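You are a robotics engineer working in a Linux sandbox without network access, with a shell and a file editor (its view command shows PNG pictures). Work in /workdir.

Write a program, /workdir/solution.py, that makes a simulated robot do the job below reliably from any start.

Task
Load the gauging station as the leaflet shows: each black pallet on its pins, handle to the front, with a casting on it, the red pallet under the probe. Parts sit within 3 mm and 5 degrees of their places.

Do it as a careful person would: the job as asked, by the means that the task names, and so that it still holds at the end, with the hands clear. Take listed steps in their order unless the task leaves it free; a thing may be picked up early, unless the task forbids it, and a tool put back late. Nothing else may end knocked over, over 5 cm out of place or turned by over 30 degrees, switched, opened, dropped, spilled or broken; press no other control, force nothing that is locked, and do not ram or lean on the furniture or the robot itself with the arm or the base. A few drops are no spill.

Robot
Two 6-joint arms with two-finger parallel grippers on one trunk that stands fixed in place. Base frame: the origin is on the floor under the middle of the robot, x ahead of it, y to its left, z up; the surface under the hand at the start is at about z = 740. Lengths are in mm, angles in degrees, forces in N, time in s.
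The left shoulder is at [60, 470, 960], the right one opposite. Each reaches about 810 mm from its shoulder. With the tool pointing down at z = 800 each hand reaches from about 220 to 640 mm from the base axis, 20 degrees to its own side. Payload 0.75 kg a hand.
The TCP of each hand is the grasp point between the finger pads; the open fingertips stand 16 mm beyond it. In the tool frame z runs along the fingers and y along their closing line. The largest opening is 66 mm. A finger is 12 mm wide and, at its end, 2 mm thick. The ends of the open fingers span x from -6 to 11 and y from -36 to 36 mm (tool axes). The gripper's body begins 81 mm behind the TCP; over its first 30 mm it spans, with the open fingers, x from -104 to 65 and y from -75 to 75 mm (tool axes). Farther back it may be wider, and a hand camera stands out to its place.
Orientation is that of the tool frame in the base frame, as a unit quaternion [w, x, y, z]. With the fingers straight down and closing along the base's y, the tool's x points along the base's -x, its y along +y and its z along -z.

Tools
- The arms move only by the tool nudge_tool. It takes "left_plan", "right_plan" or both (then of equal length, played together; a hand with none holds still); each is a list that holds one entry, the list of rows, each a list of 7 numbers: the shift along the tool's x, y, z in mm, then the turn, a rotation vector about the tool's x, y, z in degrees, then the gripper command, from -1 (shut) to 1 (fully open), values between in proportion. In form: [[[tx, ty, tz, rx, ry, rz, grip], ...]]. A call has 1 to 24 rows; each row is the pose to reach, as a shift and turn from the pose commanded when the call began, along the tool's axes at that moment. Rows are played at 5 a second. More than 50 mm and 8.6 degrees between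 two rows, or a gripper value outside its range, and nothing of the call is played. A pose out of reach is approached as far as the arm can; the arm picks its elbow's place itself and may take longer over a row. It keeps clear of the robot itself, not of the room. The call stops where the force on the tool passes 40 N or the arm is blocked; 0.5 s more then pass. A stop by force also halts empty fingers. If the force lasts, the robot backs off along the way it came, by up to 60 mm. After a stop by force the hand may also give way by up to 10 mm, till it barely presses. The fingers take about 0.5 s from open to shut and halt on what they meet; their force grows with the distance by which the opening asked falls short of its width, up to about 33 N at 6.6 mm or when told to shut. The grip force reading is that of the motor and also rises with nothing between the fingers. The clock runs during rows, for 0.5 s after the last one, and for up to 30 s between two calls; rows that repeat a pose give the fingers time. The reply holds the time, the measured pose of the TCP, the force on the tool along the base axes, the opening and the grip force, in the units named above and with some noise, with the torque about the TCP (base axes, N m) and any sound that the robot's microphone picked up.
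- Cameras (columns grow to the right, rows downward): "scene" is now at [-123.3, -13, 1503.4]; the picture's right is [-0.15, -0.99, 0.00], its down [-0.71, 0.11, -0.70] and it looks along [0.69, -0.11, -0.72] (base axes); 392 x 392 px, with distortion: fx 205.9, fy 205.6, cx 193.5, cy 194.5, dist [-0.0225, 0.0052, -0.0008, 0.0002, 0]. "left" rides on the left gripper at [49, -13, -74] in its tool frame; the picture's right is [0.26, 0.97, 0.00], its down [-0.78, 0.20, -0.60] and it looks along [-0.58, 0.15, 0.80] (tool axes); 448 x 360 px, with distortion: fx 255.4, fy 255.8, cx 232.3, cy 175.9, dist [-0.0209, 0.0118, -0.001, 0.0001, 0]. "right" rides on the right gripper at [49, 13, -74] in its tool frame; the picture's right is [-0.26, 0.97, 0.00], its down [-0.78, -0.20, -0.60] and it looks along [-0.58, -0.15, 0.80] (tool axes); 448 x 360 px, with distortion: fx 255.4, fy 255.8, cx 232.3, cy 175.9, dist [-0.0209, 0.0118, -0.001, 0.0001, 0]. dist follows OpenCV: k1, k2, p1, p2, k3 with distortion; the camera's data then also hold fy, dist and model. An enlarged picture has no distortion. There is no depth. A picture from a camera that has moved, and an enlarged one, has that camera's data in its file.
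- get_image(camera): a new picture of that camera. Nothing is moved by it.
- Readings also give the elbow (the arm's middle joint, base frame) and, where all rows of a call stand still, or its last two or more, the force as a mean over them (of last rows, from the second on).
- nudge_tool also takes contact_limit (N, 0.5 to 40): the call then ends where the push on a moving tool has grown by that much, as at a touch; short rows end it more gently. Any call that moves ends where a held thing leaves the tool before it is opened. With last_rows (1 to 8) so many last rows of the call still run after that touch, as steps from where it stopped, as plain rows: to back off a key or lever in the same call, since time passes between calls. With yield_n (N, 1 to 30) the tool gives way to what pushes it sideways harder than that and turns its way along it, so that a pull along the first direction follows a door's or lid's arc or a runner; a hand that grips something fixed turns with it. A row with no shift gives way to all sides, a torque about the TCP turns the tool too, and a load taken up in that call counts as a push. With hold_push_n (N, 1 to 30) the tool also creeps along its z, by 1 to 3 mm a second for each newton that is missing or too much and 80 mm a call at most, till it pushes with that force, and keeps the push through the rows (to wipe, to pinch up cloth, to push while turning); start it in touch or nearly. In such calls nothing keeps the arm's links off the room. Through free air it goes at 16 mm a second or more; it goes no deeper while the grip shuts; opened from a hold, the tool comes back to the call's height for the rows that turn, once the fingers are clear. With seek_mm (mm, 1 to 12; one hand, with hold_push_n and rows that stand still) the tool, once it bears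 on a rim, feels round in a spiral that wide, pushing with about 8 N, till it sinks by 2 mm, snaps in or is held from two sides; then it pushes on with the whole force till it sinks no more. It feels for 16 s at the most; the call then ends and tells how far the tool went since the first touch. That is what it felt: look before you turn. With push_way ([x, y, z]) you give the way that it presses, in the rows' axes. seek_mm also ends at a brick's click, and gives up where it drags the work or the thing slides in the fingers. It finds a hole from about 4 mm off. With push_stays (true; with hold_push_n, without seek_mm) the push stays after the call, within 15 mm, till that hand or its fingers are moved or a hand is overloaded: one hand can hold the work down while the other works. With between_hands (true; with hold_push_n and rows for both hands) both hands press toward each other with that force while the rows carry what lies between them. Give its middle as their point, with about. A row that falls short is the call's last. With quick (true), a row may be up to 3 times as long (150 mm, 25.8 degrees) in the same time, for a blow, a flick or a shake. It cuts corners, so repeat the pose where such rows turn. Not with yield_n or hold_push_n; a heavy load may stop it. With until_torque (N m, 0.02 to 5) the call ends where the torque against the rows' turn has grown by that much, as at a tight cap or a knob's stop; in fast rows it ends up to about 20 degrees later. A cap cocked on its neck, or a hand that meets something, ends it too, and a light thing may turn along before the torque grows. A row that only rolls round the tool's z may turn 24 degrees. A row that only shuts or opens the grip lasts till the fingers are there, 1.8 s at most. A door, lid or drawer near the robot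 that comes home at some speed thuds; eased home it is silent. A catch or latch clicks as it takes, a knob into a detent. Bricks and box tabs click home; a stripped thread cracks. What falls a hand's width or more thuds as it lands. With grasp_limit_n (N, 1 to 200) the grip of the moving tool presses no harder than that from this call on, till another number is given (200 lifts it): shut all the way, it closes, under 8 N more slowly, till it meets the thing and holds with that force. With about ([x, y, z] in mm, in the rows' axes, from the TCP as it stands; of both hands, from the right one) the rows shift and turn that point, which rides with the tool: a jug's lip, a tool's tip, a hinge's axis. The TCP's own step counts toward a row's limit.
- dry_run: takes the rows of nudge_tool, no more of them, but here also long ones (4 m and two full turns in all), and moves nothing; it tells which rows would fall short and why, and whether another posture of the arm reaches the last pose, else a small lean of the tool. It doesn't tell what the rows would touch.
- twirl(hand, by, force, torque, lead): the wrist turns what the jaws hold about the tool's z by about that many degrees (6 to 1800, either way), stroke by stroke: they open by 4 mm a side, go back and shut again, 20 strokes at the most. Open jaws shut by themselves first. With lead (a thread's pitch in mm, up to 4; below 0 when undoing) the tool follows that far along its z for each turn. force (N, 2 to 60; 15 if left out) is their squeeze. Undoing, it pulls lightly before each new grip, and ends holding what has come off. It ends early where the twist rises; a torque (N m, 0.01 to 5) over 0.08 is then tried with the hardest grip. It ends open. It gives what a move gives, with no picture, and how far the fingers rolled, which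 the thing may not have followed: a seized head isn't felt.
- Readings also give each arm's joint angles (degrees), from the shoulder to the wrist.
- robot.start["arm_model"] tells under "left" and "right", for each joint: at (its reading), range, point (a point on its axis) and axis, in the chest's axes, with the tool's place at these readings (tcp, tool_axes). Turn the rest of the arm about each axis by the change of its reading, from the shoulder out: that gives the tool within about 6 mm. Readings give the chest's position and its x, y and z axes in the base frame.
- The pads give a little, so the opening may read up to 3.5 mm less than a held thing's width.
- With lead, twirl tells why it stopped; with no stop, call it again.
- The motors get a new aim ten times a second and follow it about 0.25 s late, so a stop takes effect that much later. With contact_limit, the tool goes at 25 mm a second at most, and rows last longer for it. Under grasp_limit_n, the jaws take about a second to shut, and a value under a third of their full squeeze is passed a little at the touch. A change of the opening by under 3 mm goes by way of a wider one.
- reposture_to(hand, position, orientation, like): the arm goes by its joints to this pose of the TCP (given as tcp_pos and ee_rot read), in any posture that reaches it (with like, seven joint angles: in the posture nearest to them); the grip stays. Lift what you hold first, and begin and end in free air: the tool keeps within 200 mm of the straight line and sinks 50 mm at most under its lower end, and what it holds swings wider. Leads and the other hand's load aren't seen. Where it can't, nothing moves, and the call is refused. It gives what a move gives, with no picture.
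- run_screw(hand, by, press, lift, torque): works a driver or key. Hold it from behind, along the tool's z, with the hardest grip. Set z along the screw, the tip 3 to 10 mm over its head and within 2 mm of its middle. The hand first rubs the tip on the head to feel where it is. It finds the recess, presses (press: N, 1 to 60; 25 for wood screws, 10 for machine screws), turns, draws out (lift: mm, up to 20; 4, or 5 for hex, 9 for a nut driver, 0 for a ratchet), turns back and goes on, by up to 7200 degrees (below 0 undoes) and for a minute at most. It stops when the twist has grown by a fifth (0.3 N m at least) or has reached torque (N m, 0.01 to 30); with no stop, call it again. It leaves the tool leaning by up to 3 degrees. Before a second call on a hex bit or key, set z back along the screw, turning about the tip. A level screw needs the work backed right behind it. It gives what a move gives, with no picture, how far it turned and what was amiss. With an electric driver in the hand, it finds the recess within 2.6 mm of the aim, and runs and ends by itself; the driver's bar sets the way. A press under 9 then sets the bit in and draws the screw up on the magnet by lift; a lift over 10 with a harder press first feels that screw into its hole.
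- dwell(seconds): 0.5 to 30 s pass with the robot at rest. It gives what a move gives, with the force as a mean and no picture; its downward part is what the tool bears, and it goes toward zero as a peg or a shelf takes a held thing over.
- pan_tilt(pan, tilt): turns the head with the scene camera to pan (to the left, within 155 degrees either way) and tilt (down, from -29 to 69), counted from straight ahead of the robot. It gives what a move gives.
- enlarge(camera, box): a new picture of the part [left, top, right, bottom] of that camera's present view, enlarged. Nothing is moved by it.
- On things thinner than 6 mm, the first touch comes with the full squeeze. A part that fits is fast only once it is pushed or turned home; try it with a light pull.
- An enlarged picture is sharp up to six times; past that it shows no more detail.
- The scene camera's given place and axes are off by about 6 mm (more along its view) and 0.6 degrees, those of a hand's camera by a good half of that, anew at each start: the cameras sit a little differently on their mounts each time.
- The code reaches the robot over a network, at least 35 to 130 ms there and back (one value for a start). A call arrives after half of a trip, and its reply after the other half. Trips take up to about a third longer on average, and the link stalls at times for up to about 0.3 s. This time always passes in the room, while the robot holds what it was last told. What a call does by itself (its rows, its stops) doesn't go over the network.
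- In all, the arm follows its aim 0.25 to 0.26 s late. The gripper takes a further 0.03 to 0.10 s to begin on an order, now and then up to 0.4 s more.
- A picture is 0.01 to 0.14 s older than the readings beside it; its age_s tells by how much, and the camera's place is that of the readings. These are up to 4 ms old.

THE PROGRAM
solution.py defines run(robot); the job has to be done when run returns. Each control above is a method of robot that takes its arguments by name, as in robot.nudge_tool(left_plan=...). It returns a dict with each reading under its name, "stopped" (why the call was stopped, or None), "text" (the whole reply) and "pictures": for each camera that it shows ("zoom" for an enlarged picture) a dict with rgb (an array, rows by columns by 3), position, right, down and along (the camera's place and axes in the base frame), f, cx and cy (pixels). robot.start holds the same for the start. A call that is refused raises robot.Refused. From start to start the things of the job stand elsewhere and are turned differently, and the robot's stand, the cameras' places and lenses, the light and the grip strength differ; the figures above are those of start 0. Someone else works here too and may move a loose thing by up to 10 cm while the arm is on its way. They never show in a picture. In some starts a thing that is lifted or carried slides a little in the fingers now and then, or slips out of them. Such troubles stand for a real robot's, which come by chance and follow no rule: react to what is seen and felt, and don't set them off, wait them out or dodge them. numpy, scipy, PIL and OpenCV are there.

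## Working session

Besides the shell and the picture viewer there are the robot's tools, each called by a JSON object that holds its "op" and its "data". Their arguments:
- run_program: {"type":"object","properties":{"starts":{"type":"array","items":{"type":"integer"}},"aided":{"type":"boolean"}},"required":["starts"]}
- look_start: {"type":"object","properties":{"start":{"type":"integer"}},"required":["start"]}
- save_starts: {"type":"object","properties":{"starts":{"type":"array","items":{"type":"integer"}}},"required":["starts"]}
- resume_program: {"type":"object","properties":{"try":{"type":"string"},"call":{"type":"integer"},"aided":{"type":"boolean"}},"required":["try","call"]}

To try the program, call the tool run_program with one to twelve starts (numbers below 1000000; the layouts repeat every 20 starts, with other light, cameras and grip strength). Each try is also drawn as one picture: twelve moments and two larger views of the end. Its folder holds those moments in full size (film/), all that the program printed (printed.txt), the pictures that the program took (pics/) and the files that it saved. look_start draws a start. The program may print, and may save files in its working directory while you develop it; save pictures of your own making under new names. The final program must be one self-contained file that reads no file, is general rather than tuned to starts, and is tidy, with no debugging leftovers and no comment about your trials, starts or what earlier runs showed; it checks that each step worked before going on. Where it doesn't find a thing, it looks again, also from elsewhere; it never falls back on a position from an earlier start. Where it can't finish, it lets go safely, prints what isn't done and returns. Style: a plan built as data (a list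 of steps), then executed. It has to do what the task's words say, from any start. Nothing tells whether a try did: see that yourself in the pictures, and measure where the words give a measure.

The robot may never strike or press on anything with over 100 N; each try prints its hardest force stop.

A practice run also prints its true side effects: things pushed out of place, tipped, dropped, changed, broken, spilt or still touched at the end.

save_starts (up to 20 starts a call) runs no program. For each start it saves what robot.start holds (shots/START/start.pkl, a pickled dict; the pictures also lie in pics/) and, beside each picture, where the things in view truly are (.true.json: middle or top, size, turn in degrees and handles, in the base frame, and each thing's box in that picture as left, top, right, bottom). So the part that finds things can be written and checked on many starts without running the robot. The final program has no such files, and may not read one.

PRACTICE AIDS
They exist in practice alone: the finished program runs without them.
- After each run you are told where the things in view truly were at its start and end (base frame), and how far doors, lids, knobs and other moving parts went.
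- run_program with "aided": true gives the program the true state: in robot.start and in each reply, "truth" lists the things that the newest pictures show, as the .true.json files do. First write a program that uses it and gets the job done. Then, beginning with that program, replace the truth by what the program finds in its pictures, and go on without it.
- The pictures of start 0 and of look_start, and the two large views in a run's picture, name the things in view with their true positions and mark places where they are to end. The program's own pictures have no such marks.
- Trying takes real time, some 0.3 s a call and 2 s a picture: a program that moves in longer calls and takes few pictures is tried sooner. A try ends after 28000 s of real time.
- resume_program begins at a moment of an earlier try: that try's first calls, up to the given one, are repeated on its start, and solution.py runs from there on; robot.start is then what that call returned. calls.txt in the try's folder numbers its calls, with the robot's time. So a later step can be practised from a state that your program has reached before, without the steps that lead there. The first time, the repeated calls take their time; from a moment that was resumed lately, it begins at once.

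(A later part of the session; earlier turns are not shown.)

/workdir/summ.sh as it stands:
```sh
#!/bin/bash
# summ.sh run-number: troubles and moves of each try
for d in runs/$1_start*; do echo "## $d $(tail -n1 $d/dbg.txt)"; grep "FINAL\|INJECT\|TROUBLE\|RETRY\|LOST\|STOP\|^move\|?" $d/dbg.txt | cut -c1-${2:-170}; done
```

```bash
cd /workdir && ./summ.sh 058; grep -n "=====\|TROUBLE\|LOST\|move \|TURNED\|RETRY" runs/058_start150764/printed.txt | cut -c1-220; grep -h calibrate runs/058_*/printed.txt | cut -c1-150
```

```text
## runs/058_start126432 583 80
move black right 0.46 raw 0.96 0.46 grip z [-0.    0.17 -0.98] at -69.0 seat from [ 252.63 -385.22  740.      0.      0.     89.6 ]
   FINAL [ 0.11 -0.15  0.18 -0.01  0.04 -0.32]
move black left 1.0 raw 0.96 0.96 grip z [-0.   -0.17 -0.98] at -69.0 seat from [286.06 232.26 740.     0.     0.   -83.57]
   FINAL [ 0.56 -0.68  2.    0.58 -0.28 -0.21]
move black left 1.02 raw 1.0 1.0 grip z [ 0.  0. -1.] at -69.0 seat from [452.94 328.28 740.     0.     0.    72.93]
   FINAL [ 0.33 -0.73  1.18  0.27 -0.17  0.16]
move casting right 0.82 raw 0.85 0.77 grip z [-0.17  0.   -0.98] at 4.0 seat from [ 276.74 -228.64  744.      0.      0.    -17.34]
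   FINAL [ 0.25  0.36 -0.77 -0.18 -0.11  0.21]
move casting right 0.37 raw 0.47 0.31 grip z [ 0.34  0.   -0.94] at -1.0 seat from [ 286.58 -134.17  744.      0.      0.     25.71]
   FINAL [ 0.58  0.27  1.17  0.07 -0.34  0.33]
move casting left 0.74 raw 0.24 0.66 grip z [ 0.17  0.   -0.98] at 1.0 seat from [314.59 -27.2  744.     0.     0.    18.61]
   FINAL [-0.07 -0.43 -0.05  0.08  0.19  0.16]
move red right 0.73 raw 0.7 0.15 grip z [ 0.29  0.   -0.96] at -73.0 seat from [ 439.62 -375.15  740.      0.      0.    140.05]
   FINAL [ 0.11 -0.23 -0.49  0.44  0.37  0.53]
## runs/058_start150764 739 109
move black right 0.82 raw 0.79 1.0 grip z [ 0.  0. -1.] at -69.0 seat from [ 326.33 -483.46  740.      0.      0.     83.93]
   FINAL [ 0.26  0.48  0.65  0.01  0.11 -0.14]
move black left 0.79 raw 0.88 0.82 grip z [-0.   -0.5  -0.87] at -69.0 seat from [274.19 139.43 740.    -0.    -0.   -93.19]
STOP call 68 clock: 143.0 | left_tcp_pos: [265.5, 86.3, 868.2] | left_ee_rot: [-0.189, -0.44, 0.87, -0.117] | left_force: [-2.5, 2.8, 0.7] | left_ft_torque: [-0.05, -0.07
LOST at [323.47  25.03 846.61  -1.31  -1.67 -29.71] width 0.1
TROUBLE the black pallet has slipped out of the fingers
move black left 0.87 raw 0.84 0.84 grip z [ 0.   -0.64 -0.77] at -69.0 seat from [288.19  79.62 740.     0.     0.   -48.1 ]
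   FINAL [ 0.2  -0.69  1.11  0.38 -0.22 -0.02]
move black left 0.99 raw 1.0 1.0 grip z [ 0.  0. -1.] at -69.0 seat from [400.95 159.97 740.    -0.    -0.   -95.62]
   FINAL [ 0.68 -0.67  0.48  0.08 -0.39  0.15]
move casting right 1.06 raw 0.7 0.89 grip z [ 0.  0. -1.] at 3.0 seat from [ 281.58 -307.58  744.      0.      0.     -1.98]
   FINAL [-0.24  0.08 -0.26 -0.1   0.02  0.08]
move casting right 0.87 raw 0.95 0.77 grip z [-0.17  0.   -0.98] at 4.0 seat from [ 265.59 -213.16  744.      0.      0.    -19.07]
   FINAL [-0.53 -0.12 -0.06 -0.1  -0.19 -1.62]
move casting right 0.44 raw 0.57 0.35 grip z [ 0.34  0.   -0.94] at -1.0 seat from [ 257.54 -118.09  744.      0.      0.     24.04]
   FINAL [-0.02  0.08 -0.03 -0.19  0.19  0.09]
move red right 0.44 raw 0.45 0.15 grip z [ 0.29  0.   -0.96] at -73.0 seat from [ 543.5  -542.77  740.      0.      0.    -36.87]
STOP call 291 clock: 658.0 | left_tcp_pos: [330.0, 480.5, 1097.1] | left_ee_rot: [-0.005, -0.001, 1.0, 0.002] | left_force: [-2.2, 0.7, -2.0] | left_ft_torque: [-0.02, -0
LOST at [ 552.4  -543.24  791.81    0.56   -2.13  -37.13] width 0.1
TROUBLE the red pallet has slipped out of the fingers
move red right 0.46 raw 0.48 0.15 grip z [ 0.29  0.   -0.96] at -73.0 seat from [ 548.55 -544.62  740.      0.      0.    -37.29]
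TROUBLE the red pallet doesn't go in
move red right 0.69 raw 0.64 0.09 grip z [ 0.27  0.34 -0.9 ] at -72.0 seat from [ 450.78 -477.46  740.      0.      0.     80.  ]
   FINAL [-0.41 -1.15 -1.47 -0.01  0.09  0.01]
## runs/058_start264982 581 77
move black right 0.97 raw 1.0 1.0 grip z [ 0.  0. -1.] at -69.0 seat from [ 348.43 -446.26  740.      0.      0.    118.52]
   FINAL [ 0.57  1.04  1.03 -0.11  0.1   0.06]
move black left 0.42 raw 0.88 0.42 grip z [-0.   -0.5  -0.87] at -69.0 seat from [318.85 151.62 740.    -0.    -0.   -93.76]
   FINAL [-0.34 -0.29  0.53  0.22 -0.17  0.1 ]
move black left 0.69 raw 0.7 0.9 grip z [-0.   -0.17 -0.98] at -69.0 seat from [506.75 186.7  740.    -0.    -0.   -94.18]
   FINAL [ 0.36 -1.08  1.13  0.12 -0.01  0.28]
move casting right 1.09 raw 1.0 0.89 grip z [ 0.  0. -1.] at 3.0 seat from [ 340.78 -253.35  744.      0.      0.     -4.59]
   FINAL [-0.58 -0.18 -0.55 -0.09  0.05 -0.23]
move casting right 0.97 raw 0.9 0.68 grip z [ 0.34  0.   -0.94] at -1.0 seat from [ 329.64 -159.    744.      0.      0.    -21.31]
   FINAL [-0.21  0.91  0.31  0.05  0.08  0.09]
move casting left 0.86 raw 0.42 0.5 grip z [ 0.34  0.   -0.94] at -1.0 seat from [325.6  -48.54 744.     0.     0.     1.57]
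   FINAL [ 0.72 -0.48  0.42  0.05  0.29  0.32]
move red right 0.42 raw 0.81 0 grip z [ 0.  0. -1.] at 0.0 [ 409.83 -463.78] from [ 584.16 -465.64  740.      0.      0.    169.86]
move red right 0.72 raw 0.7 0.15 grip z [ 0.29  0.   -0.96] at -73.0 seat from [ 409.83 -463.78  740.      0.      0.    160.  ]
   FINAL [-0.92 -1.04 -1.3  -0.03  0.21 -0.16]
## runs/058_start371849 601 83
move black right 0.76 raw 0.75 1.0 grip z [ 0.  0. -1.] at -69.0 seat from [ 278.76 -326.59  740.      0.      0.    119.09]
STOP call 27 clock: 47.4 | left_tcp_pos: [329.2, 479.9, 1097.2] | left_ee_rot: [-0.004, 0.0, 1.0, 0.0] | left_force: [-1.0, -0.2, -1.2] | left_ft_torque: [0.02, -0.12, -0
LOST at [ 282.16 -324.8   781.32   -0.4    -1.    119.21] width 0.2
TROUBLE the black pallet has slipped out of the fingers
move black right 0.8 raw 0.79 1.0 grip z [ 0.  0. -1.] at -69.0 seat from [ 283.19 -329.85  740.      0.      0.    118.12]
   FINAL [ 0.53  0.21  0.47 -0.19  0.03  0.03]
move black left 0.96 raw 0.96 0.96 grip z [-0.   -0.17 -0.98] at -69.0 seat from [254.81 281.97 740.    -0.    -0.   -92.93]
   FINAL [ 0.53 -0.64  0.1   0.55 -0.34  0.13]
move black left 1.0 raw 1.0 1.0 grip z [ 0.  0. -1.] at -69.0 seat from [468.17 308.   740.    -0.    -0.   -90.91]
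   FINAL [ 0.07 -0.54  0.73  0.13 -0.13  0.01]
move casting right 0.58 raw 0.55 0.68 grip z [ 0.34  0.   -0.94] at -1.0 seat from [ 284.24 -179.45  744.      0.      0.     -5.37]
   FINAL [-0.37  0.07  0.55  0.07 -0.15  0.16]
move casting right 0.35 raw 0.71 0.24 grip z [ 0.34  0.   -0.94] at -1.0 seat from [292.18 -74.06 744.     0.     0.    20.95]
   FINAL [-0.63  0.13  0.12 -0.3   0.01 -0.39]
move casting left 1.08 raw 1.0 0.89 grip z [ 0.  0. -1.] at 3.0 seat from [271.48  11.17 744.     0.     0.    20.67]
   FINAL [ 1.25 -0.05 -0.93 -0.1  -0.17 -0.65]
move red right 0.53 raw 0.64 0.09 grip z [ 0.29 -0.17 -0.94] at -73.0 seat from [ 541.83 -391.6   740.      0.      0.     -5.91]
   FINAL [-0.06 -0.2  -0.18 -0.05  0.27  0.17]
## runs/058_start447187 638 82
move black right 0.54 raw 0.52 1.0 grip z [ 0.  0. -1.] at -69.0 seat from [ 282.29 -360.21  740.      0.      0.     87.97]
TROUBLE the right hand doesn't see the black pallet
move black right 0.51 raw 0.88 0 grip z [-0.    0.34 -0.94] at -69.0 [ 359.72 -518.51] from [ 232.96 -411.3   740.      0.      0.     86.49]
move black right 0.97 raw 1.0 1.0 grip z [ 0.  0. -1.] at -69.0 seat from [ 359.72 -518.51  740.      0.      0.    120.  ]
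   FINAL [ 0.39  0.17  1.17 -0.11  0.06 -0.02]
move black left 0.92 raw 0.92 0.92 grip z [ 0.   -0.34 -0.94] at -69.0 seat from [253.02 135.51 740.     0.     0.   -81.48]
   FINAL [ 0.55 -0.65  0.6   0.32 -0.36 -0.05]
move black left 0.98 raw 1.0 1.0 grip z [ 0.  0. -1.] at -69.0 seat from [ 429.24  259.28  740.     -0.     -0.   -111.39]
   FINAL [ 0.35 -0.62  0.16  0.02 -0.32  0.16]
move casting right 1.1 raw 1.0 0.89 grip z [ 0.  0. -1.] at 3.0 seat from [ 292.9  -228.77  744.      0.      0.     -4.1 ]
   FINAL [-0.29  0.46 -0.55  0.05  0.14  0.05]
move casting right 0.46 raw 0.82 0.3 grip z [ 0.17  0.   -0.98] at 1.0 seat from [ 280.34 -134.2   744.      0.      0.    -21.19]
   FINAL [-0.73  0.01 -0.42  0.04  0.04  0.06]
move casting left 0.86 raw 0.82 0.77 grip z [ 0.17  0.   -0.98] at 1.0 seat from [275.78 -39.12 744.     0.     0.    21.78]
   FINAL [ 0.89  0.13 -0.73 -0.12  0.06  0.11]
move red right 0.39 raw 1.0 0 grip z [ 0.  0. -1.] at -69.0 [ 539.72 -548.54] from [ 472.93 -455.89  740.      0.      0.    -23.61]
move red right 0.73 raw 0.7 0.15 grip z [ 0.29  0.   -0.96] at -73.0 seat from [ 539.72 -548.54  740.      0.      0.     40.  ]
   FINAL [0.   0.22 0.18 0.01 0.19 0.32]
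## runs/058_start512345 599 82
move black right 0.87 raw 0.87 0.88 grip z [ 0.  0. -1.] at -69.0 seat from [ 312.22 -321.49  740.      0.      0.    108.99]
   FINAL [ 0.46  0.59  0.76 -0.02  0.01 -0.13]
move black left 0.99 raw 1.0 1.0 grip z [ 0.  0. -1.] at -69.0 seat from [490.52 315.38 740.    -0.    -0.   -95.13]
TROUBLE the left hand doesn't see the black pallet
move black left 0.96 raw 0.96 0.96 grip z [-0.   -0.17 -0.98] at -69.0 seat from [284.46 330.32 740.     0.     0.   -88.85]
   FINAL [ 0.41 -0.82  0.81  0.36 -0.34 -0.16]
move black left 1.0 raw 1.0 1.0 grip z [ 0.  0. -1.] at -69.0 seat from [434.47 363.23 740.     0.     0.   -86.35]
   FINAL [ 0.27 -0.59  1.31  0.22 -0.32 -0.12]
move casting right 1.0 raw 0.34 0.67 grip z [-0.34  0.   -0.94] at 6.0 seat from [263.37 -65.54 744.     0.     0.   -27.72]
   FINAL [ 0.22  0.1  -0.32  0.17 -0.16  0.12]
move casting left 1.0 raw 0.89 0.77 grip z [ 0.17  0.   -0.98] at 1.0 seat from [290.41  40.71 744.     0.     0.   -22.93]
   FINAL [ 0.39 -0.3  -0.28 -0.03  0.03  1.16]
move casting left 1.09 raw 1.0 0.89 grip z [ 0.  0. -1.] at 3.0 seat from [284.76 140.11 744.     0.     0.    12.57]
   FINAL [ 1.    0.57 -0.9  -0.03 -0.15 -0.15]
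move red right 0.53 raw 0.63 0.09 grip z [ 0.29 -0.17 -0.94] at -73.0 seat from [ 523.46 -354.32  740.      0.      0.     -2.01]
   FINAL [ 0.56 -0.72 -0.07  0.1   0.25 -0.24]
## runs/058_start58290 695 100
move black right 0.37 raw 1.0 0 grip z [ 0.  0. -1.] at -69.0 [ 391.26 -401.73] from [ 427.54 -232.29  740.      0.      0.     85.5 ]
move black right 0.62 raw 0.64 0.29 grip z [ 0.27  0.34 -0.9 ] at -73.0 seat from [ 391.26 -401.73  740.      0.      0.    120.  ]
   FINAL [ 0.13  0.48  0.69 -0.1   0.08 -0.65]
move black left 0.87 raw 0.88 0.65 grip z [-0.   -0.5  -0.87] at -69.0 seat from [416.89 363.17 740.    -0.    -0.   -91.86]
   FINAL [-1.64 -0.69  0.88  0.28  0.51 -0.12]
move black left 0.53 raw 0.92 0 grip z [ 0.    0.34 -0.94] at -69.0 [569.54 408.65] from [ 601.41  397.95  740.     -0.     -0.   -109.88]
move black left 1.01 raw 0.96 0.96 grip z [ 0.   -0.17 -0.98] at -69.0 seat from [569.54 408.65 740.     0.     0.   -40.  ]
   FINAL [-0.   -0.99  1.76  0.22 -0.35 -0.14]
move casting left 0.42 raw 0.41 0.06 grip z [ 0.77  0.   -0.64] at -5.0 seat from [411.99  45.86 744.     0.     0.   -23.09]
   FINAL [-0.53 -0.04 -0.74  0.63 -0.14 -0.12]
move casting left 0.65 raw 0.63 0.41 grip z [ 0.64  0.   -0.77] at -4.0 seat from [431.22 139.04 744.     0.     0.    19.78]
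   FINAL [-0.18 -0.06 -0.83  0.17 -0.53  1.68]
move casting left 0.79 raw 0.69 0.68 grip z [ 0.34  0.   -0.94] at -1.0 seat from [458.07 230.17 744.     0.     0.     3.  ]
TROUBLE the left hand doesn't see the casting
move casting left 0.98 raw 0.9 0.68 grip z [-0.34  0.   -0.94] at 6.0 seat from [443.22 178.14 744.     0.     0.     7.16]
   FINAL [ 0.53 -0.88 -0.1  -0.18  0.03  0.35]
move red right 0.42 raw 0.86 0 grip z [ 0.   -0.17 -0.98] at -0.0 [ 391.32 -431.73] from [ 568.34 -326.25  740.      0.      0.    175.51]
move red right 0.7 raw 0.7 0.1 grip z [ 0.29  0.   -0.96] at -73.0 seat from [ 397.16 -429.08  740.      0.      0.    179.3 ]
   FINAL [-0.57 -0.42 -1.52  0.12  0.5  -0.41]
## runs/058_start603528 572 72
move black right 0.59 raw 0.61 0.65 grip z [ 0.29  0.   -0.96] at -73.0 seat from [ 370.17 -381.91  740.      0.      0.     76.9 ]
TROUBLE the right hand doesn't see the black pallet
move black right 0.67 raw 0.7 0.65 grip z [ 0.29  0.   -0.96] at -73.0 seat from [ 336.26 -458.68  740.      0.      0.     76.91]
   FINAL [-0.1   0.16  1.16 -0.12  0.09 -0.1 ]
move black left 0.88 raw 0.88 0.83 grip z [-0.   -0.5  -0.87] at -69.0 seat from [366.49 307.98 740.     0.     0.   -85.04]
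   FINAL [-0.35 -0.25  1.35  0.18  0.08  0.06]
move black left 0.93 raw 0.92 0.92 grip z [ 0.   -0.34 -0.94] at -69.0 seat from [592.52 344.24 740.     0.     0.    86.8 ]
   FINAL [-0.07 -0.95  1.15  0.1   0.06 -0.18]
move casting right 0.75 raw 0.65 0.57 grip z [-0.64  0.   -0.77] at 8.0 seat from [ 398.12 -220.    744.      0.      0.      2.02]
   FINAL [ 0.31  0.47 -0.88  0.1   0.   -2.57]
move casting right 0.35 raw 0.63 0.17 grip z [-0.64  0.   -0.77] at 8.0 seat from [ 376.31 -127.23  744.      0.      0.    -14.77]
   FINAL [ 0.34 -0.03 -0.6   0.02  0.26 -0.27]
move casting left 0.82 raw 0.75 0.61 grip z [ 0.5   0.   -0.87] at -2.0 seat from [362.25 -32.87 744.     0.     0.    27.87]
   FINAL [ 0.05 -0.02 -1.05  0.22 -0.39 -0.5 ]
move red right 0.76 raw 0.7 0.15 grip z [ 0.29  0.   -0.96] at -73.0 seat from [ 495.89 -422.3   740.      0.      0.    107.62]
STOP call 290 clock: 617.6 | left_tcp_pos: [329.7, 479.7, 1097.1] | left_ee_rot: [-0.003, 0.001, 1.0, 0.001] | left_force: [-0.8, 0.8, -0.4] | left_ft_torque: [0.01, -0.1
LOST at [ 556.5  -324.56  795.54   -0.46   -1.36   91.48] width 0.2
TROUBLE the red pallet has slipped out of the fingers
move red right 0.76 raw 0.7 0.15 grip z [ 0.29  0.   -0.96] at -73.0 seat from [ 505.98 -399.67  740.      0.      0.    104.5 ]
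   FINAL [ 0.17 -0.51 -0.2  -0.06  0.39 -0.17]
## runs/058_start719303 560 78
move black right 0.49 raw 0.5 0.84 grip z [ 0.    0.34 -0.94] at -69.0 seat from [ 249.42 -173.73  740.      0.      0.     99.48]
   FINAL [ 0.15  0.53  0.61 -0.05  0.09  0.2 ]
move black left 0.95 raw 0.88 0.96 grip z [-0.   -0.17 -0.98] at -69.0 seat from [250.39 380.14 740.     0.     0.   -85.01]
   FINAL [ 0.06 -0.85  1.7   0.42 -0.04 -0.02]
move black left 1.0 raw 1.0 1.0 grip z [ 0.  0. -1.] at -69.0 seat from [409.13 405.13 740.    -0.    -0.   -91.22]
   FINAL [ 0.41 -0.41  1.18  0.09 -0.3  -0.01]
move casting left 0.53 raw 0.35 0.59 grip z [ 0.34  0.   -0.94] at -1.0 seat from [254.5  -51.1  744.     0.     0.     1.41]
   FINAL [ 0.11 -0.04 -0.4   0.05  0.01  0.17]
move casting left 1.07 raw 1.0 0.89 grip z [ 0.  0. -1.] at 3.0 seat from [276.09  53.27 744.     0.     0.    26.11]
   FINAL [ 0.25 -0.12 -0.16 -0.08  0.    0.01]
move casting left 1.09 raw 1.0 0.89 grip z [ 0.  0. -1.] at 3.0 seat from [292.98 146.85 744.     0.     0.     8.92]
   FINAL [ 1.1   0.39 -0.74 -0.06 -0.18 -0.01]
move red right 0.41 raw 0.47 0.09 grip z [ 0.27  0.34 -0.9 ] at -72.0 seat from [ 430.19 -311.17  740.      0.      0.     23.07]
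   FINAL [ 0.15 -0.3  -0.31  0.01  0.31  0.31]
## runs/058_start830141 645 95
move black right 0.52 raw 0.92 0 grip z [-0.    0.34 -0.94] at -69.0 [ 271.14 -494.85] from [ 246.2  -420.09  740.      0.      0.     91.35]
move black right 0.93 raw 0.96 0.96 grip z [ 0.    0.17 -0.98] at -69.0 seat from [ 271.14 -494.85  740.      0.      0.    120.  ]
   FINAL [ 0.73  0.27  0.27  0.01 -0.01  0.18]
move black left 0.82 raw 0.84 0.84 grip z [ 0.   -0.64 -0.77] at -69.0 seat from [261.09 108.12 740.     0.     0.   -72.55]
   FINAL [-0.03 -0.83  1.55  0.4  -0.27 -0.42]
move black left 0.97 raw 1.0 0.97 grip z [ 0.  0. -1.] at -69.0 seat from [ 412.15  196.38  740.     -0.     -0.   -118.08]
TROUBLE the left hand doesn't see the black pallet
move black left 0.96 raw 1.0 0.97 grip z [ 0.  0. -1.] at -69.0 seat from [ 405.34  277.15  740.     -0.     -0.   -126.45]
   FINAL [ 0.41 -0.54  1.07  0.05 -0.68 -0.16]
move casting right 1.06 raw 0.77 0.89 grip z [ 0.  0. -1.] at 3.0 seat from [ 276.86 -279.37  744.      0.      0.     -6.68]
   FINAL [-0.62  0.14 -0.66 -0.15  0.08 -0.16]
move casting right 0.84 raw 0.85 0.63 grip z [-0.17  0.   -0.98] at 4.0 seat from [ 268.85 -184.47  744.      0.      0.    -23.67]
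   FINAL [-0.04 -0.25 -0.12 -0.11  0.05 -0.18]
move casting right 0.33 raw 0.93 0 grip z [ 0.  0. -1.] at 3.0 [ 270.82 -224.19] from [268.88 -89.42 744.     0.     0.    19.3 ]
move casting right 0.51 raw 0.75 0.39 grip z [ 0.34  0.   -0.94] at -1.0 seat from [ 270.82 -224.19  744.      0.      0.      0.  ]
   FINAL [-0.91 -0.01 -0.54  0.06  0.28  0.02]
move red right 0.72 raw 0.7 0.15 grip z [ 0.29  0.   -0.96] at -73.0 seat from [ 421.62 -516.37  740.      0.      0.    153.56]
   FINAL [-0.25 -0.55 -0.62  0.08  0.15 -0.08]
## runs/058_start895611 574 67
move black right 0.49 raw 0.92 0 grip z [-0.    0.34 -0.94] at -69.0 [ 270.89 -196.61] from [ 288.44 -181.79  740.      0.      0.    118.03]
move black right 0.93 raw 0.88 0.88 grip z [ 0.    0.5  -0.87] at -69.0 seat from [ 270.89 -196.61  740.      0.      0.     60.  ]
   FINAL [ 0.37  0.96  1.02 -0.24  0.05  0.2 ]
move black left 0.95 raw 0.96 0.96 grip z [-0.   -0.17 -0.98] at -69.0 seat from [249.01 330.21 740.    -0.    -0.   -96.41]
   FINAL [-0.29 -0.02  1.07  0.59 -0.21 -0.12]
move black left 0.9 raw 1.0 1.0 grip z [ 0.  0. -1.] at -69.0 seat from [420.25 424.22 740.     0.     0.   176.33]
   FINAL [ 0.22  0.07  0.1   0.11 -0.29  0.02]
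move casting left 0.59 raw 0.57 0.66 grip z [ 0.17  0.   -0.98] at 1.0 seat from [284.2  -35.98 744.     0.     0.    -5.12]
   FINAL [-0.44 -0.2  -0.77  0.07  0.31 -0.29]
move casting left 1.1 raw 1.0 0.89 grip z [ 0.  0. -1.] at 3.0 seat from [292.36  55.65 744.     0.     0.    -3.27]
   FINAL [ 0.43  0.07 -0.26  0.06 -0.23  0.24]
move casting left 1.08 raw 1.0 0.89 grip z [ 0.  0. -1.] at 3.0 seat from [272.32 153.78 744.     0.     0.    20.72]
   FINAL [ 0.45  0.03 -0.13 -0.04 -0.05  0.08]
move red right 0.53 raw 0.56 0.15 grip z [ 0.29  0.   -0.96] at -73.0 seat from [ 460.23 -328.71  740.     -0.     -0.   -117.86]
   FINAL [ 0.37 -0.17  0.31  0.03  0.24  0.42]
## runs/058_start982226 560 67
move black right 0.49 raw 0.96 0 grip z [-0.    0.17 -0.98] at -69.0 [ 374.36 -279.53] from [ 359.31 -302.25  740.      0.      0.    109.2 ]
move black right 0.97 raw 0.88 0.62 grip z [ 0.    0.5  -0.87] at -69.0 seat from [ 374.36 -279.53  740.      0.      0.     40.  ]
   FINAL [ 0.4   0.08  1.13 -0.26  0.11  0.04]
move black left 0.93 raw 0.92 0.92 grip z [-0.   -0.34 -0.94] at -69.0 seat from [361.97 273.23 740.     0.     0.   -76.89]
   FINAL [ 0.06 -0.25  0.5   0.4  -0.13 -0.14]
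move black left 0.98 raw 1.0 1.0 grip z [ 0.  0. -1.] at -69.0 seat from [ 514.52  396.06  740.     -0.     -0.   -106.66]
   FINAL [ 0.14 -0.36  0.68  0.13 -0.23 -0.08]
move casting right 0.7 raw 0.85 0.27 grip z [ 0.5   0.   -0.87] at -2.0 seat from [ 395.62 -130.09  744.      0.      0.    -12.62]
   FINAL [-0.33  0.03 -0.21 -0.26 -0.17  0.27]
move casting left 0.75 raw 0.63 0.61 grip z [-0.5   0.   -0.87] at 7.0 seat from [398.21 -34.92 744.     0.     0.   -29.9 ]
   FINAL [ 0.55 -0.4  -0.27 -0.02  0.46  0.03]
move casting left 1.05 raw 0.77 0.77 grip z [ 0.17  0.   -0.98] at 1.0 seat from [408.75  59.63 744.     0.     0.    13.05]
   FINAL [ 0.75  0.3  -0.22  0.05 -0.06 -0.35]
move red right 0.76 raw 0.7 0.15 grip z [ 0.29  0.   -0.96] at -73.0 seat from [ 536.28 -318.    740.      0.      0.     78.3 ]
   FINAL [ 0.35 -0.28 -0.19  0.01  0.23  0.14]
```

View /workdir/runs/058_start150764/film.png

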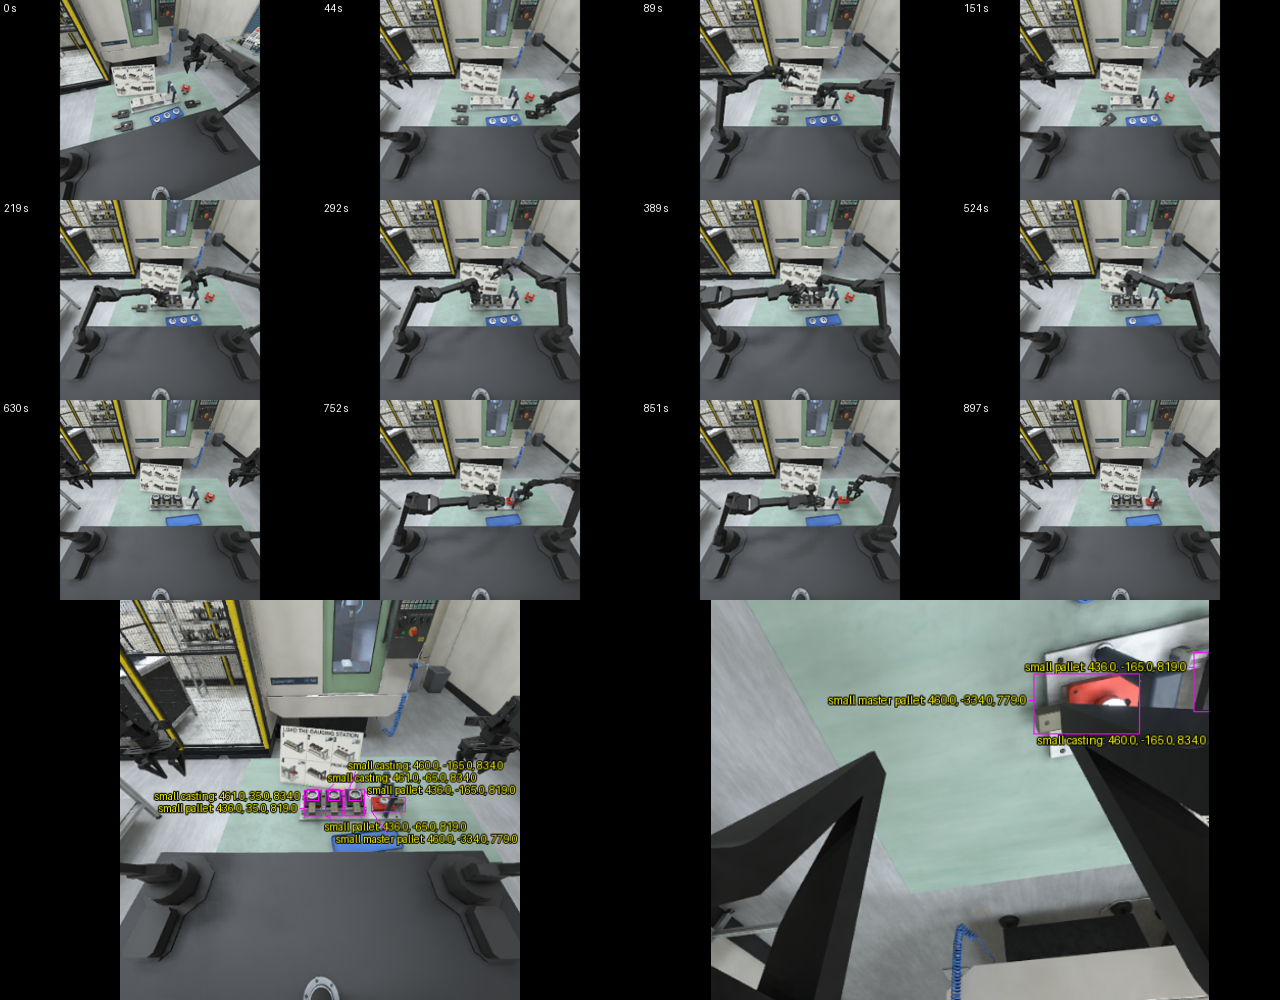

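```bash
cd /workdir && cat summ.sh; ls runs/058_start150764 | head -20; cat dbg.py | head -60
```

```text
#!/bin/bash
# summ.sh run-number: troubles and moves of each try
for d in runs/$1_start*; do echo "## $d $(tail -n1 $d/dbg.txt)"; grep "FINAL\|INJECT\|TROUBLE\|RETRY\|LOST\|STOP\|^move\|?" $d/dbg.txt | cut -c1-${2:-170}; done
calls.pkl
calls.txt
d001.jpg
d002.jpg
d003.jpg
d004.jpg
d005.jpg
d006.jpg
d007.jpg
d008.jpg
d009.jpg
d010.jpg
d011.jpg
d012.jpg
d013.jpg
d014.jpg
d015.jpg
d016.jpg
d017.jpg
d018.jpg

# ---- development only
import os, pickle, time
T0=time.time(); LOG=[]; MOVES=[]; CALLS=[]
np.set_printoptions(precision=2,suppress=True,linewidth=200)
_N=[0]
def _draw(view,items,k=1.5):
    im=cv2.resize(np.clip(view.rgb[...,::-1],0,255).astype(np.uint8),None,fx=k,fy=k,interpolation=cv2.INTER_CUBIC)
    for it in items:
        shape,pose=it[:2]; screens=it[2] if len(it)>2 else ()
        e,px,n=edge_image(view,visible_edges(shape,pose,screens),pose)
        if not len(e): continue
        m,s=nearest_steps(view,e,px,n,2)
        for u,nn,mm,ss in zip(px,n,m,s):
            t=np.array([nn[1],-nn[0]])*1.2
            cv2.line(im,tuple((((u-t+.5)*k-.5)*16).round().astype(int)),tuple((((u+t+.5)*k-.5)*16).round().astype(int)),(0,255,0) if ss>0.008 and abs(mm)<1.3 else (255,0,255),1,cv2.LINE_AA,4)
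    return im
def debug(name,view,items,*fits,k=1.5):
    _N[0]+=1
    im=_draw(view,items,k); txt=f'{_N[0]} {name} '+' '.join(f'{f.share:.2f}/{f.count}' for f in fits)
    cv2.putText(im,txt,(4,16),0,.55,(0,0,0),3); cv2.putText(im,txt,(4,16),0,.55,(0,255,255),1)
    cv2.imwrite(f'd{_N[0]:03d}.jpg',im); note(txt)
_LOG=open('dbg.txt','w')
def note(*a): print(*a,file=_LOG,flush=True)
def six(T): return np.concatenate([T[:3,3],rotvec(T)])

SEEKS=[]; _SH={}
def keep_seek(views,kind,expected,screens,reach,best,shape):
    for sh,_,_ in screens: _SH[id(sh)]=[h.points for h in sh.hulls]
    SEEKS.append(dict(n=_N[0],edges=shape.edges.astype(np.float32) if kind not in SHAPES else None,views=[(v.pose[:3,3],v.f,v.centre) for v in views],kind=kind,expected=expected,screens=[(id(s),p,m) for s,p,m in screens],reach=reach,pose=best.pose,share=best.share,count=best.count))
class _Counting:
    def __init__(self, robot): self._r=robot; self.calls=0; self.start=robot.start; self.Refused=robot.Refused
    def __getattr__(self, name):
        f=getattr(self._r,name)
        def g(**k):
            self.calls+=1
            r=f(**k); CALLS.append((self.calls,name,k,{a:b for a,b in r.items() if a!='pictures'}))
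            if r.get('stopped') or 'as far as the arm can' in r['text']: note('STOP call',self.calls,r['text'][:420].replace('\n',' | '))
            return r
        return g
if 'run' in globals():
    _run=run
    def run(robot):
        try: return _run(_Counting(robot))
        finally: pickle.dump(CALLS, open('calls.pkl', 'wb')); pickle.dump((LOG,MOVES), open('log.pkl', 'wb')); pickle.dump((SEEKS,_SH), open('seeks.pkl', 'wb'))
def hand_hold(hold): return inv(hold.grip.pose)
_K=[0]
def keep_search(layout,view,before):
    if any(t.kind in PARTS for t in layout.doubted):
        _K[0]+=1; v=dict(view.__dict__,blurs={},rgb=np.clip(view.rgb,0,255).astype(np.uint8))
        pickle.dump(dict(view=v,things=[(t.kind,t.pose) for t in layout.things],doubted=[(t.kind,t.pose) for t in layout.doubted],before=[(t.pose) for t in before]),open(f'search{_K[0]:02d}.pkl','wb')); note('search kept',_K[0])
def wrap(angle, period=360.0): return (angle + period / 2) % period - period / 2
```

```bash
cd /workdir && grep -h calibrate runs/058_*/dbg.txt | cut -c1-150; awk '/has slipped/{c++} c>=2' runs/058_start150764/dbg.txt | cut -c1-200 | grep -v "   off\|corr" | head -120
```

```text
left calibrate 1.0 [-1.2   1.09 -5.16  0.12  0.06 -0.21]
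right calibrate 1.0 [-5.89 -1.63  1.76 -0.08 -0.1   0.07]
left calibrate 1.0 [-0.36 -0.55 -3.74 -0.05 -0.09 -0.04]
right calibrate 1.0 [-3.46 -0.53 -1.18 -0.08 -0.03 -0.04]
left calibrate 1.0 [-0.35 -1.6  -0.11  0.21 -0.03 -0.33]
right calibrate 1.0 [-5.9  -2.91  1.98 -0.13 -0.06  0.3 ]
left calibrate 1.0 [-2.13 -2.65  0.65  0.16 -0.04 -0.17]
right calibrate 1.0 [-4.73  0.39  2.72 -0.09  0.05 -0.11]
left calibrate 1.0 [ 3.31  2.25 -6.28  0.24 -0.03 -0.25]
right calibrate 1.0 [-7.2  -2.3   5.46 -0.1   0.06  0.33]
left calibrate 1.0 [ 2.87 -2.26 -5.29  0.08 -0.02 -0.06]
right calibrate 1.0 [-0.25 -0.79 -8.48 -0.14 -0.04  0.25]
left calibrate 1.0 [ 7.53  1.15 -7.73 -0.01 -0.02  0.03]
right calibrate 1.0 [ 1.56 -1.82  1.81 -0.1  -0.04  0.22]
left calibrate 1.0 [ 2.48 -4.43 -4.46  0.    0.01  0.1 ]
right calibrate 1.0 [-2.29  1.54 -0.26 -0.09 -0.1  -0.05]
left calibrate 1.0 [-0.2   2.1  -2.07 -0.16 -0.11  0.14]
right calibrate 1.0 [-5.64 -4.48  4.5  -0.16 -0.08  0.3 ]
left calibrate 1.0 [  5.21  -2.67 -10.41   0.04  -0.05  -0.02]
right calibrate 1.0 [-1.74  2.76 -1.98 -0.13 -0.01  0.07]
left calibrate 1.0 [-1.68  2.05 -0.33  0.06 -0.07 -0.13]
right calibrate 1.0 [-1.53 -2.04  4.98  0.1  -0.08 -0.07]
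left calibrate 1.0 [ 4.38 -2.12 -6.59 -0.05  0.05  0.01]
right calibrate 1.0 [-0.54  1.25 -1.49  0.13  0.02 -0.24]
TROUBLE the red pallet has slipped out of the fingers
check leaflet 1.0 94 [1.5 0.8]
check tray 1.0 48 [1.1 1. ]
check black 0.78 102 [0.9 0.6]
check black 0.8 115 [0.5 0.4]
check casting 0.96 121 [0.8 0.3]
check casting 0.95 121 [0.6 1.5]
check casting 0.95 121 [0.5 0.2]
check black 0.8 101 [0.3 0.7]
search kept 2
check red 0.17 26 [2.6 1.3]
   find red [(0.95, 163), (0.72, 128), (0.09, 11), (0.07, 9), (0.06, 11)]
   found red [ 548.55 -544.62  740.      0.      0.    -37.29] 0.95 163 raw z 742.0 tilt 1.0
67 survey 
things s l t b* b* c* c* c* b* r
===== red pallet under the probe 584 call 302
move red right 0.46 raw 0.48 0.15 grip z [ 0.29  0.   -0.96] at -73.0 seat from [ 548.55 -544.62  740.      0.      0.    -37.29]
68 right sights red 0.94/137
69 right sights red 0.94/135
   at grip [-0.24 -0.14  1.16  0.1   0.05 -0.07]
   width 61.9
70 left sights station 0.85/223
71 left red 0.90/87
72 left sights station 0.87/356
73 left red 0.92/88
   LOAD [-105.92    2.24   30.19    0.49   -0.26   -0.28] shift [  0.73 -16.05  -3.74] twist [ 5.66 -2.03  2.28] el 105.0 aim [0. 0.]
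74 left red 0.94/112
   LOAD [-54.37  -1.32  13.97  -0.08  -0.2   -0.  ] shift [  0.65 -15.46  -3.75] twist [ 5.6  -1.96  2.22] el 106.0 aim [0. 0.]
75 left red 0.92/106
   LOAD [-1.71 -1.17 12.87 -0.2  -0.27  0.17] shift [  0.9  -14.93  -3.54] twist [ 5.79 -2.04  2.17] el 105.0 aim [0. 0.]
76 left red 0.91/105
   LOAD [-2.35 -0.96 11.65 -0.15  0.03 -0.09] shift [  0.89 -14.94  -3.37] twist [ 5.82 -2.04  2.25] el 105.0 aim [0. 0.]
77 left red 0.92/107
   LOAD [-2.08 -0.82 11.75 -0.13 -0.03 -0.06] shift [  0.9  -14.8   -3.35] twist [ 5.77 -1.91  2.3 ] el 106.0 aim [0. 0.]
78 left red 0.94/109
   LOAD [-2.03 -0.8  11.69 -0.06 -0.04 -0.15] shift [  0.79 -14.76  -3.33] twist [ 5.78 -1.86  2.32] el 106.0 aim [0. 0.]
79 left red 0.93/108
   LOAD [-2.11 -1.17 10.74 -0.09  0.01 -0.22] shift [  0.97 -14.92  -3.51] twist [ 5.84 -2.01  2.24] el 105.0 aim [0. 0.]
80 left red 0.93/109
   LOAD [-2.09 -1.08 10.85 -0.04  0.04 -0.24] shift [  0.96 -14.88  -3.47] twist [ 5.81 -1.97  2.32] el 106.0 aim [0. 0.]
81 left red 0.93/109
   LOAD [-2.22 -1.13 10.76 -0.04  0.1  -0.28] shift [  0.97 -14.89  -3.48] twist [ 5.87 -1.97  2.29] el 106.0 aim [0. 0.]
82 left red 0.92/108
   LOAD [-2.09 -1.   10.92 -0.03  0.05 -0.24] shift [  0.99 -14.89  -3.39] twist [ 5.8  -1.96  2.33] el 106.0 aim [0. 0.]
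83 left red 0.89/104
   LOAD [-2.04 -0.95 10.89  0.02 -0.   -0.32] shift [  0.96 -14.86  -3.49] twist [ 5.86 -1.92  2.24] el 106.0 aim [0. 0.]
84 left red 0.91/106
   LOAD [-2.16 -1.27 10.82 -0.1   0.07 -0.34] shift [  1.11 -14.95  -3.46] twist [ 5.78 -2.04  2.23] el 106.0 aim [0. 0.]
85 left red 0.92/108
   LOAD [-1.93 -0.9  10.97  0.01 -0.03 -0.38] shift [  1.03 -14.86  -3.54] twist [ 5.89 -1.95  2.29] el 106.0 aim [0. 0.]
86 left red 0.93/109
   LOAD [-2.23 -0.74 10.9   0.08  0.09 -0.36] shift [  0.73 -14.91  -3.76] twist [ 5.88 -1.99  2.3 ] el 105.0 aim [0. 0.]
87 left red 0.92/107
   LOAD [-2.05 -0.17 11.25  0.24  0.04 -0.36] shift [  0.63 -14.85  -3.69] twist [ 5.93 -2.06  2.26] el 105.0 aim [0. 0.]
TROUBLE the red pallet doesn't go in
check leaflet 1.0 94 [1.5 0.8]
check tray 1.0 48 [1.1 1. ]
check black 0.78 101 [0.9 0.5]
check black 0.8 115 [0.5 0.3]
check casting 0.97 122 [0.8 0.3]
check casting 0.95 121 [0.6 1.5]
check casting 0.95 121 [0.5 0.2]
check black 0.81 102 [0.3 0.7]
check red 0.98 190 [2.2 0.8]
88 survey 
things s l t b* b* c* c* c* b* r
===== red pallet under the probe 682 call 373
move red right 0.69 raw 0.64 0.09 grip z [ 0.27  0.34 -0.9 ] at -72.0 seat from [ 450.78 -477.46  740.      0.      0.     80.  ]
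89 right sights red 0.95/146
90 right sights red 0.94/118
   at grip [ 0.91 -1.91  1.24 -0.22  0.25  0.28]
   at grip [ 0.99 -2.24  1.87 -0.35 -0.11  0.07]
   at grip [ 0.92 -2.07  1.64 -0.52 -0.02  0.19]
   width 62.6
91 left sights station 0.85/224
92 left red 0.95/98
93 left sights station 0.85/342
94 left red 0.94/93
   LOAD [-103.63    1.27   32.65    0.26    0.2     0.52] shift [ -0.29 -14.74  -2.64] twist [ 1.   -1.49  1.84] el 84.0 aim [0. 0.]
95 left red 0.96/115
   LOAD [-54.42   0.8   13.06   0.15  -0.13   0.37] shift [ -0.1  -14.9   -2.63] twist [ 1.1  -1.39  1.77] el 86.0 aim [0. 0.]
96 left red 0.97/111
   LOAD [ 1.72 -0.98 11.26 -0.27  0.05  0.42] shift [  0.02 -13.78  -2.55] twist [ 1.16 -1.46  1.95] el 86.0 aim [0. 0.]
97 left red 0.98/111
   LOAD [-0.09 -0.78  9.79 -0.26  0.02 -0.  ] shift [  0.19 -13.66  -2.75] twist [ 1.13 -1.51  1.88] el 86.0 aim [0. 0.]
98 left red 0.99/113
   LOAD [-0.28 -1.16 -0.19 -0.76 -0.24  0.04] shift [  0.1  -13.85  -2.8 ] twist [ 1.35 -1.86  1.71] el 86.0 aim [0. 0.]
99 left red 0.97/113
   FINAL [-0.41 -1.15 -1.47 -0.01  0.09  0.01]
check leaflet 1.0 94 [1.5 0.8]
check tray 1.0 48 [1.1 1. ]
check black 0.78 101 [0.9 0.6]
check black 0.8 115 [0.5 0.4]
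check casting 0.96 121 [0.8 0.3]
check casting 0.95 121 [0.6 1.5]
check casting 0.95 121 [0.5 0.2]
check black 0.81 102 [0.3 0.7]
check red 0.98 154 [1.3 0.8]
100 survey 
things s l t b* b* c* c* c* b* r*
739 109
```

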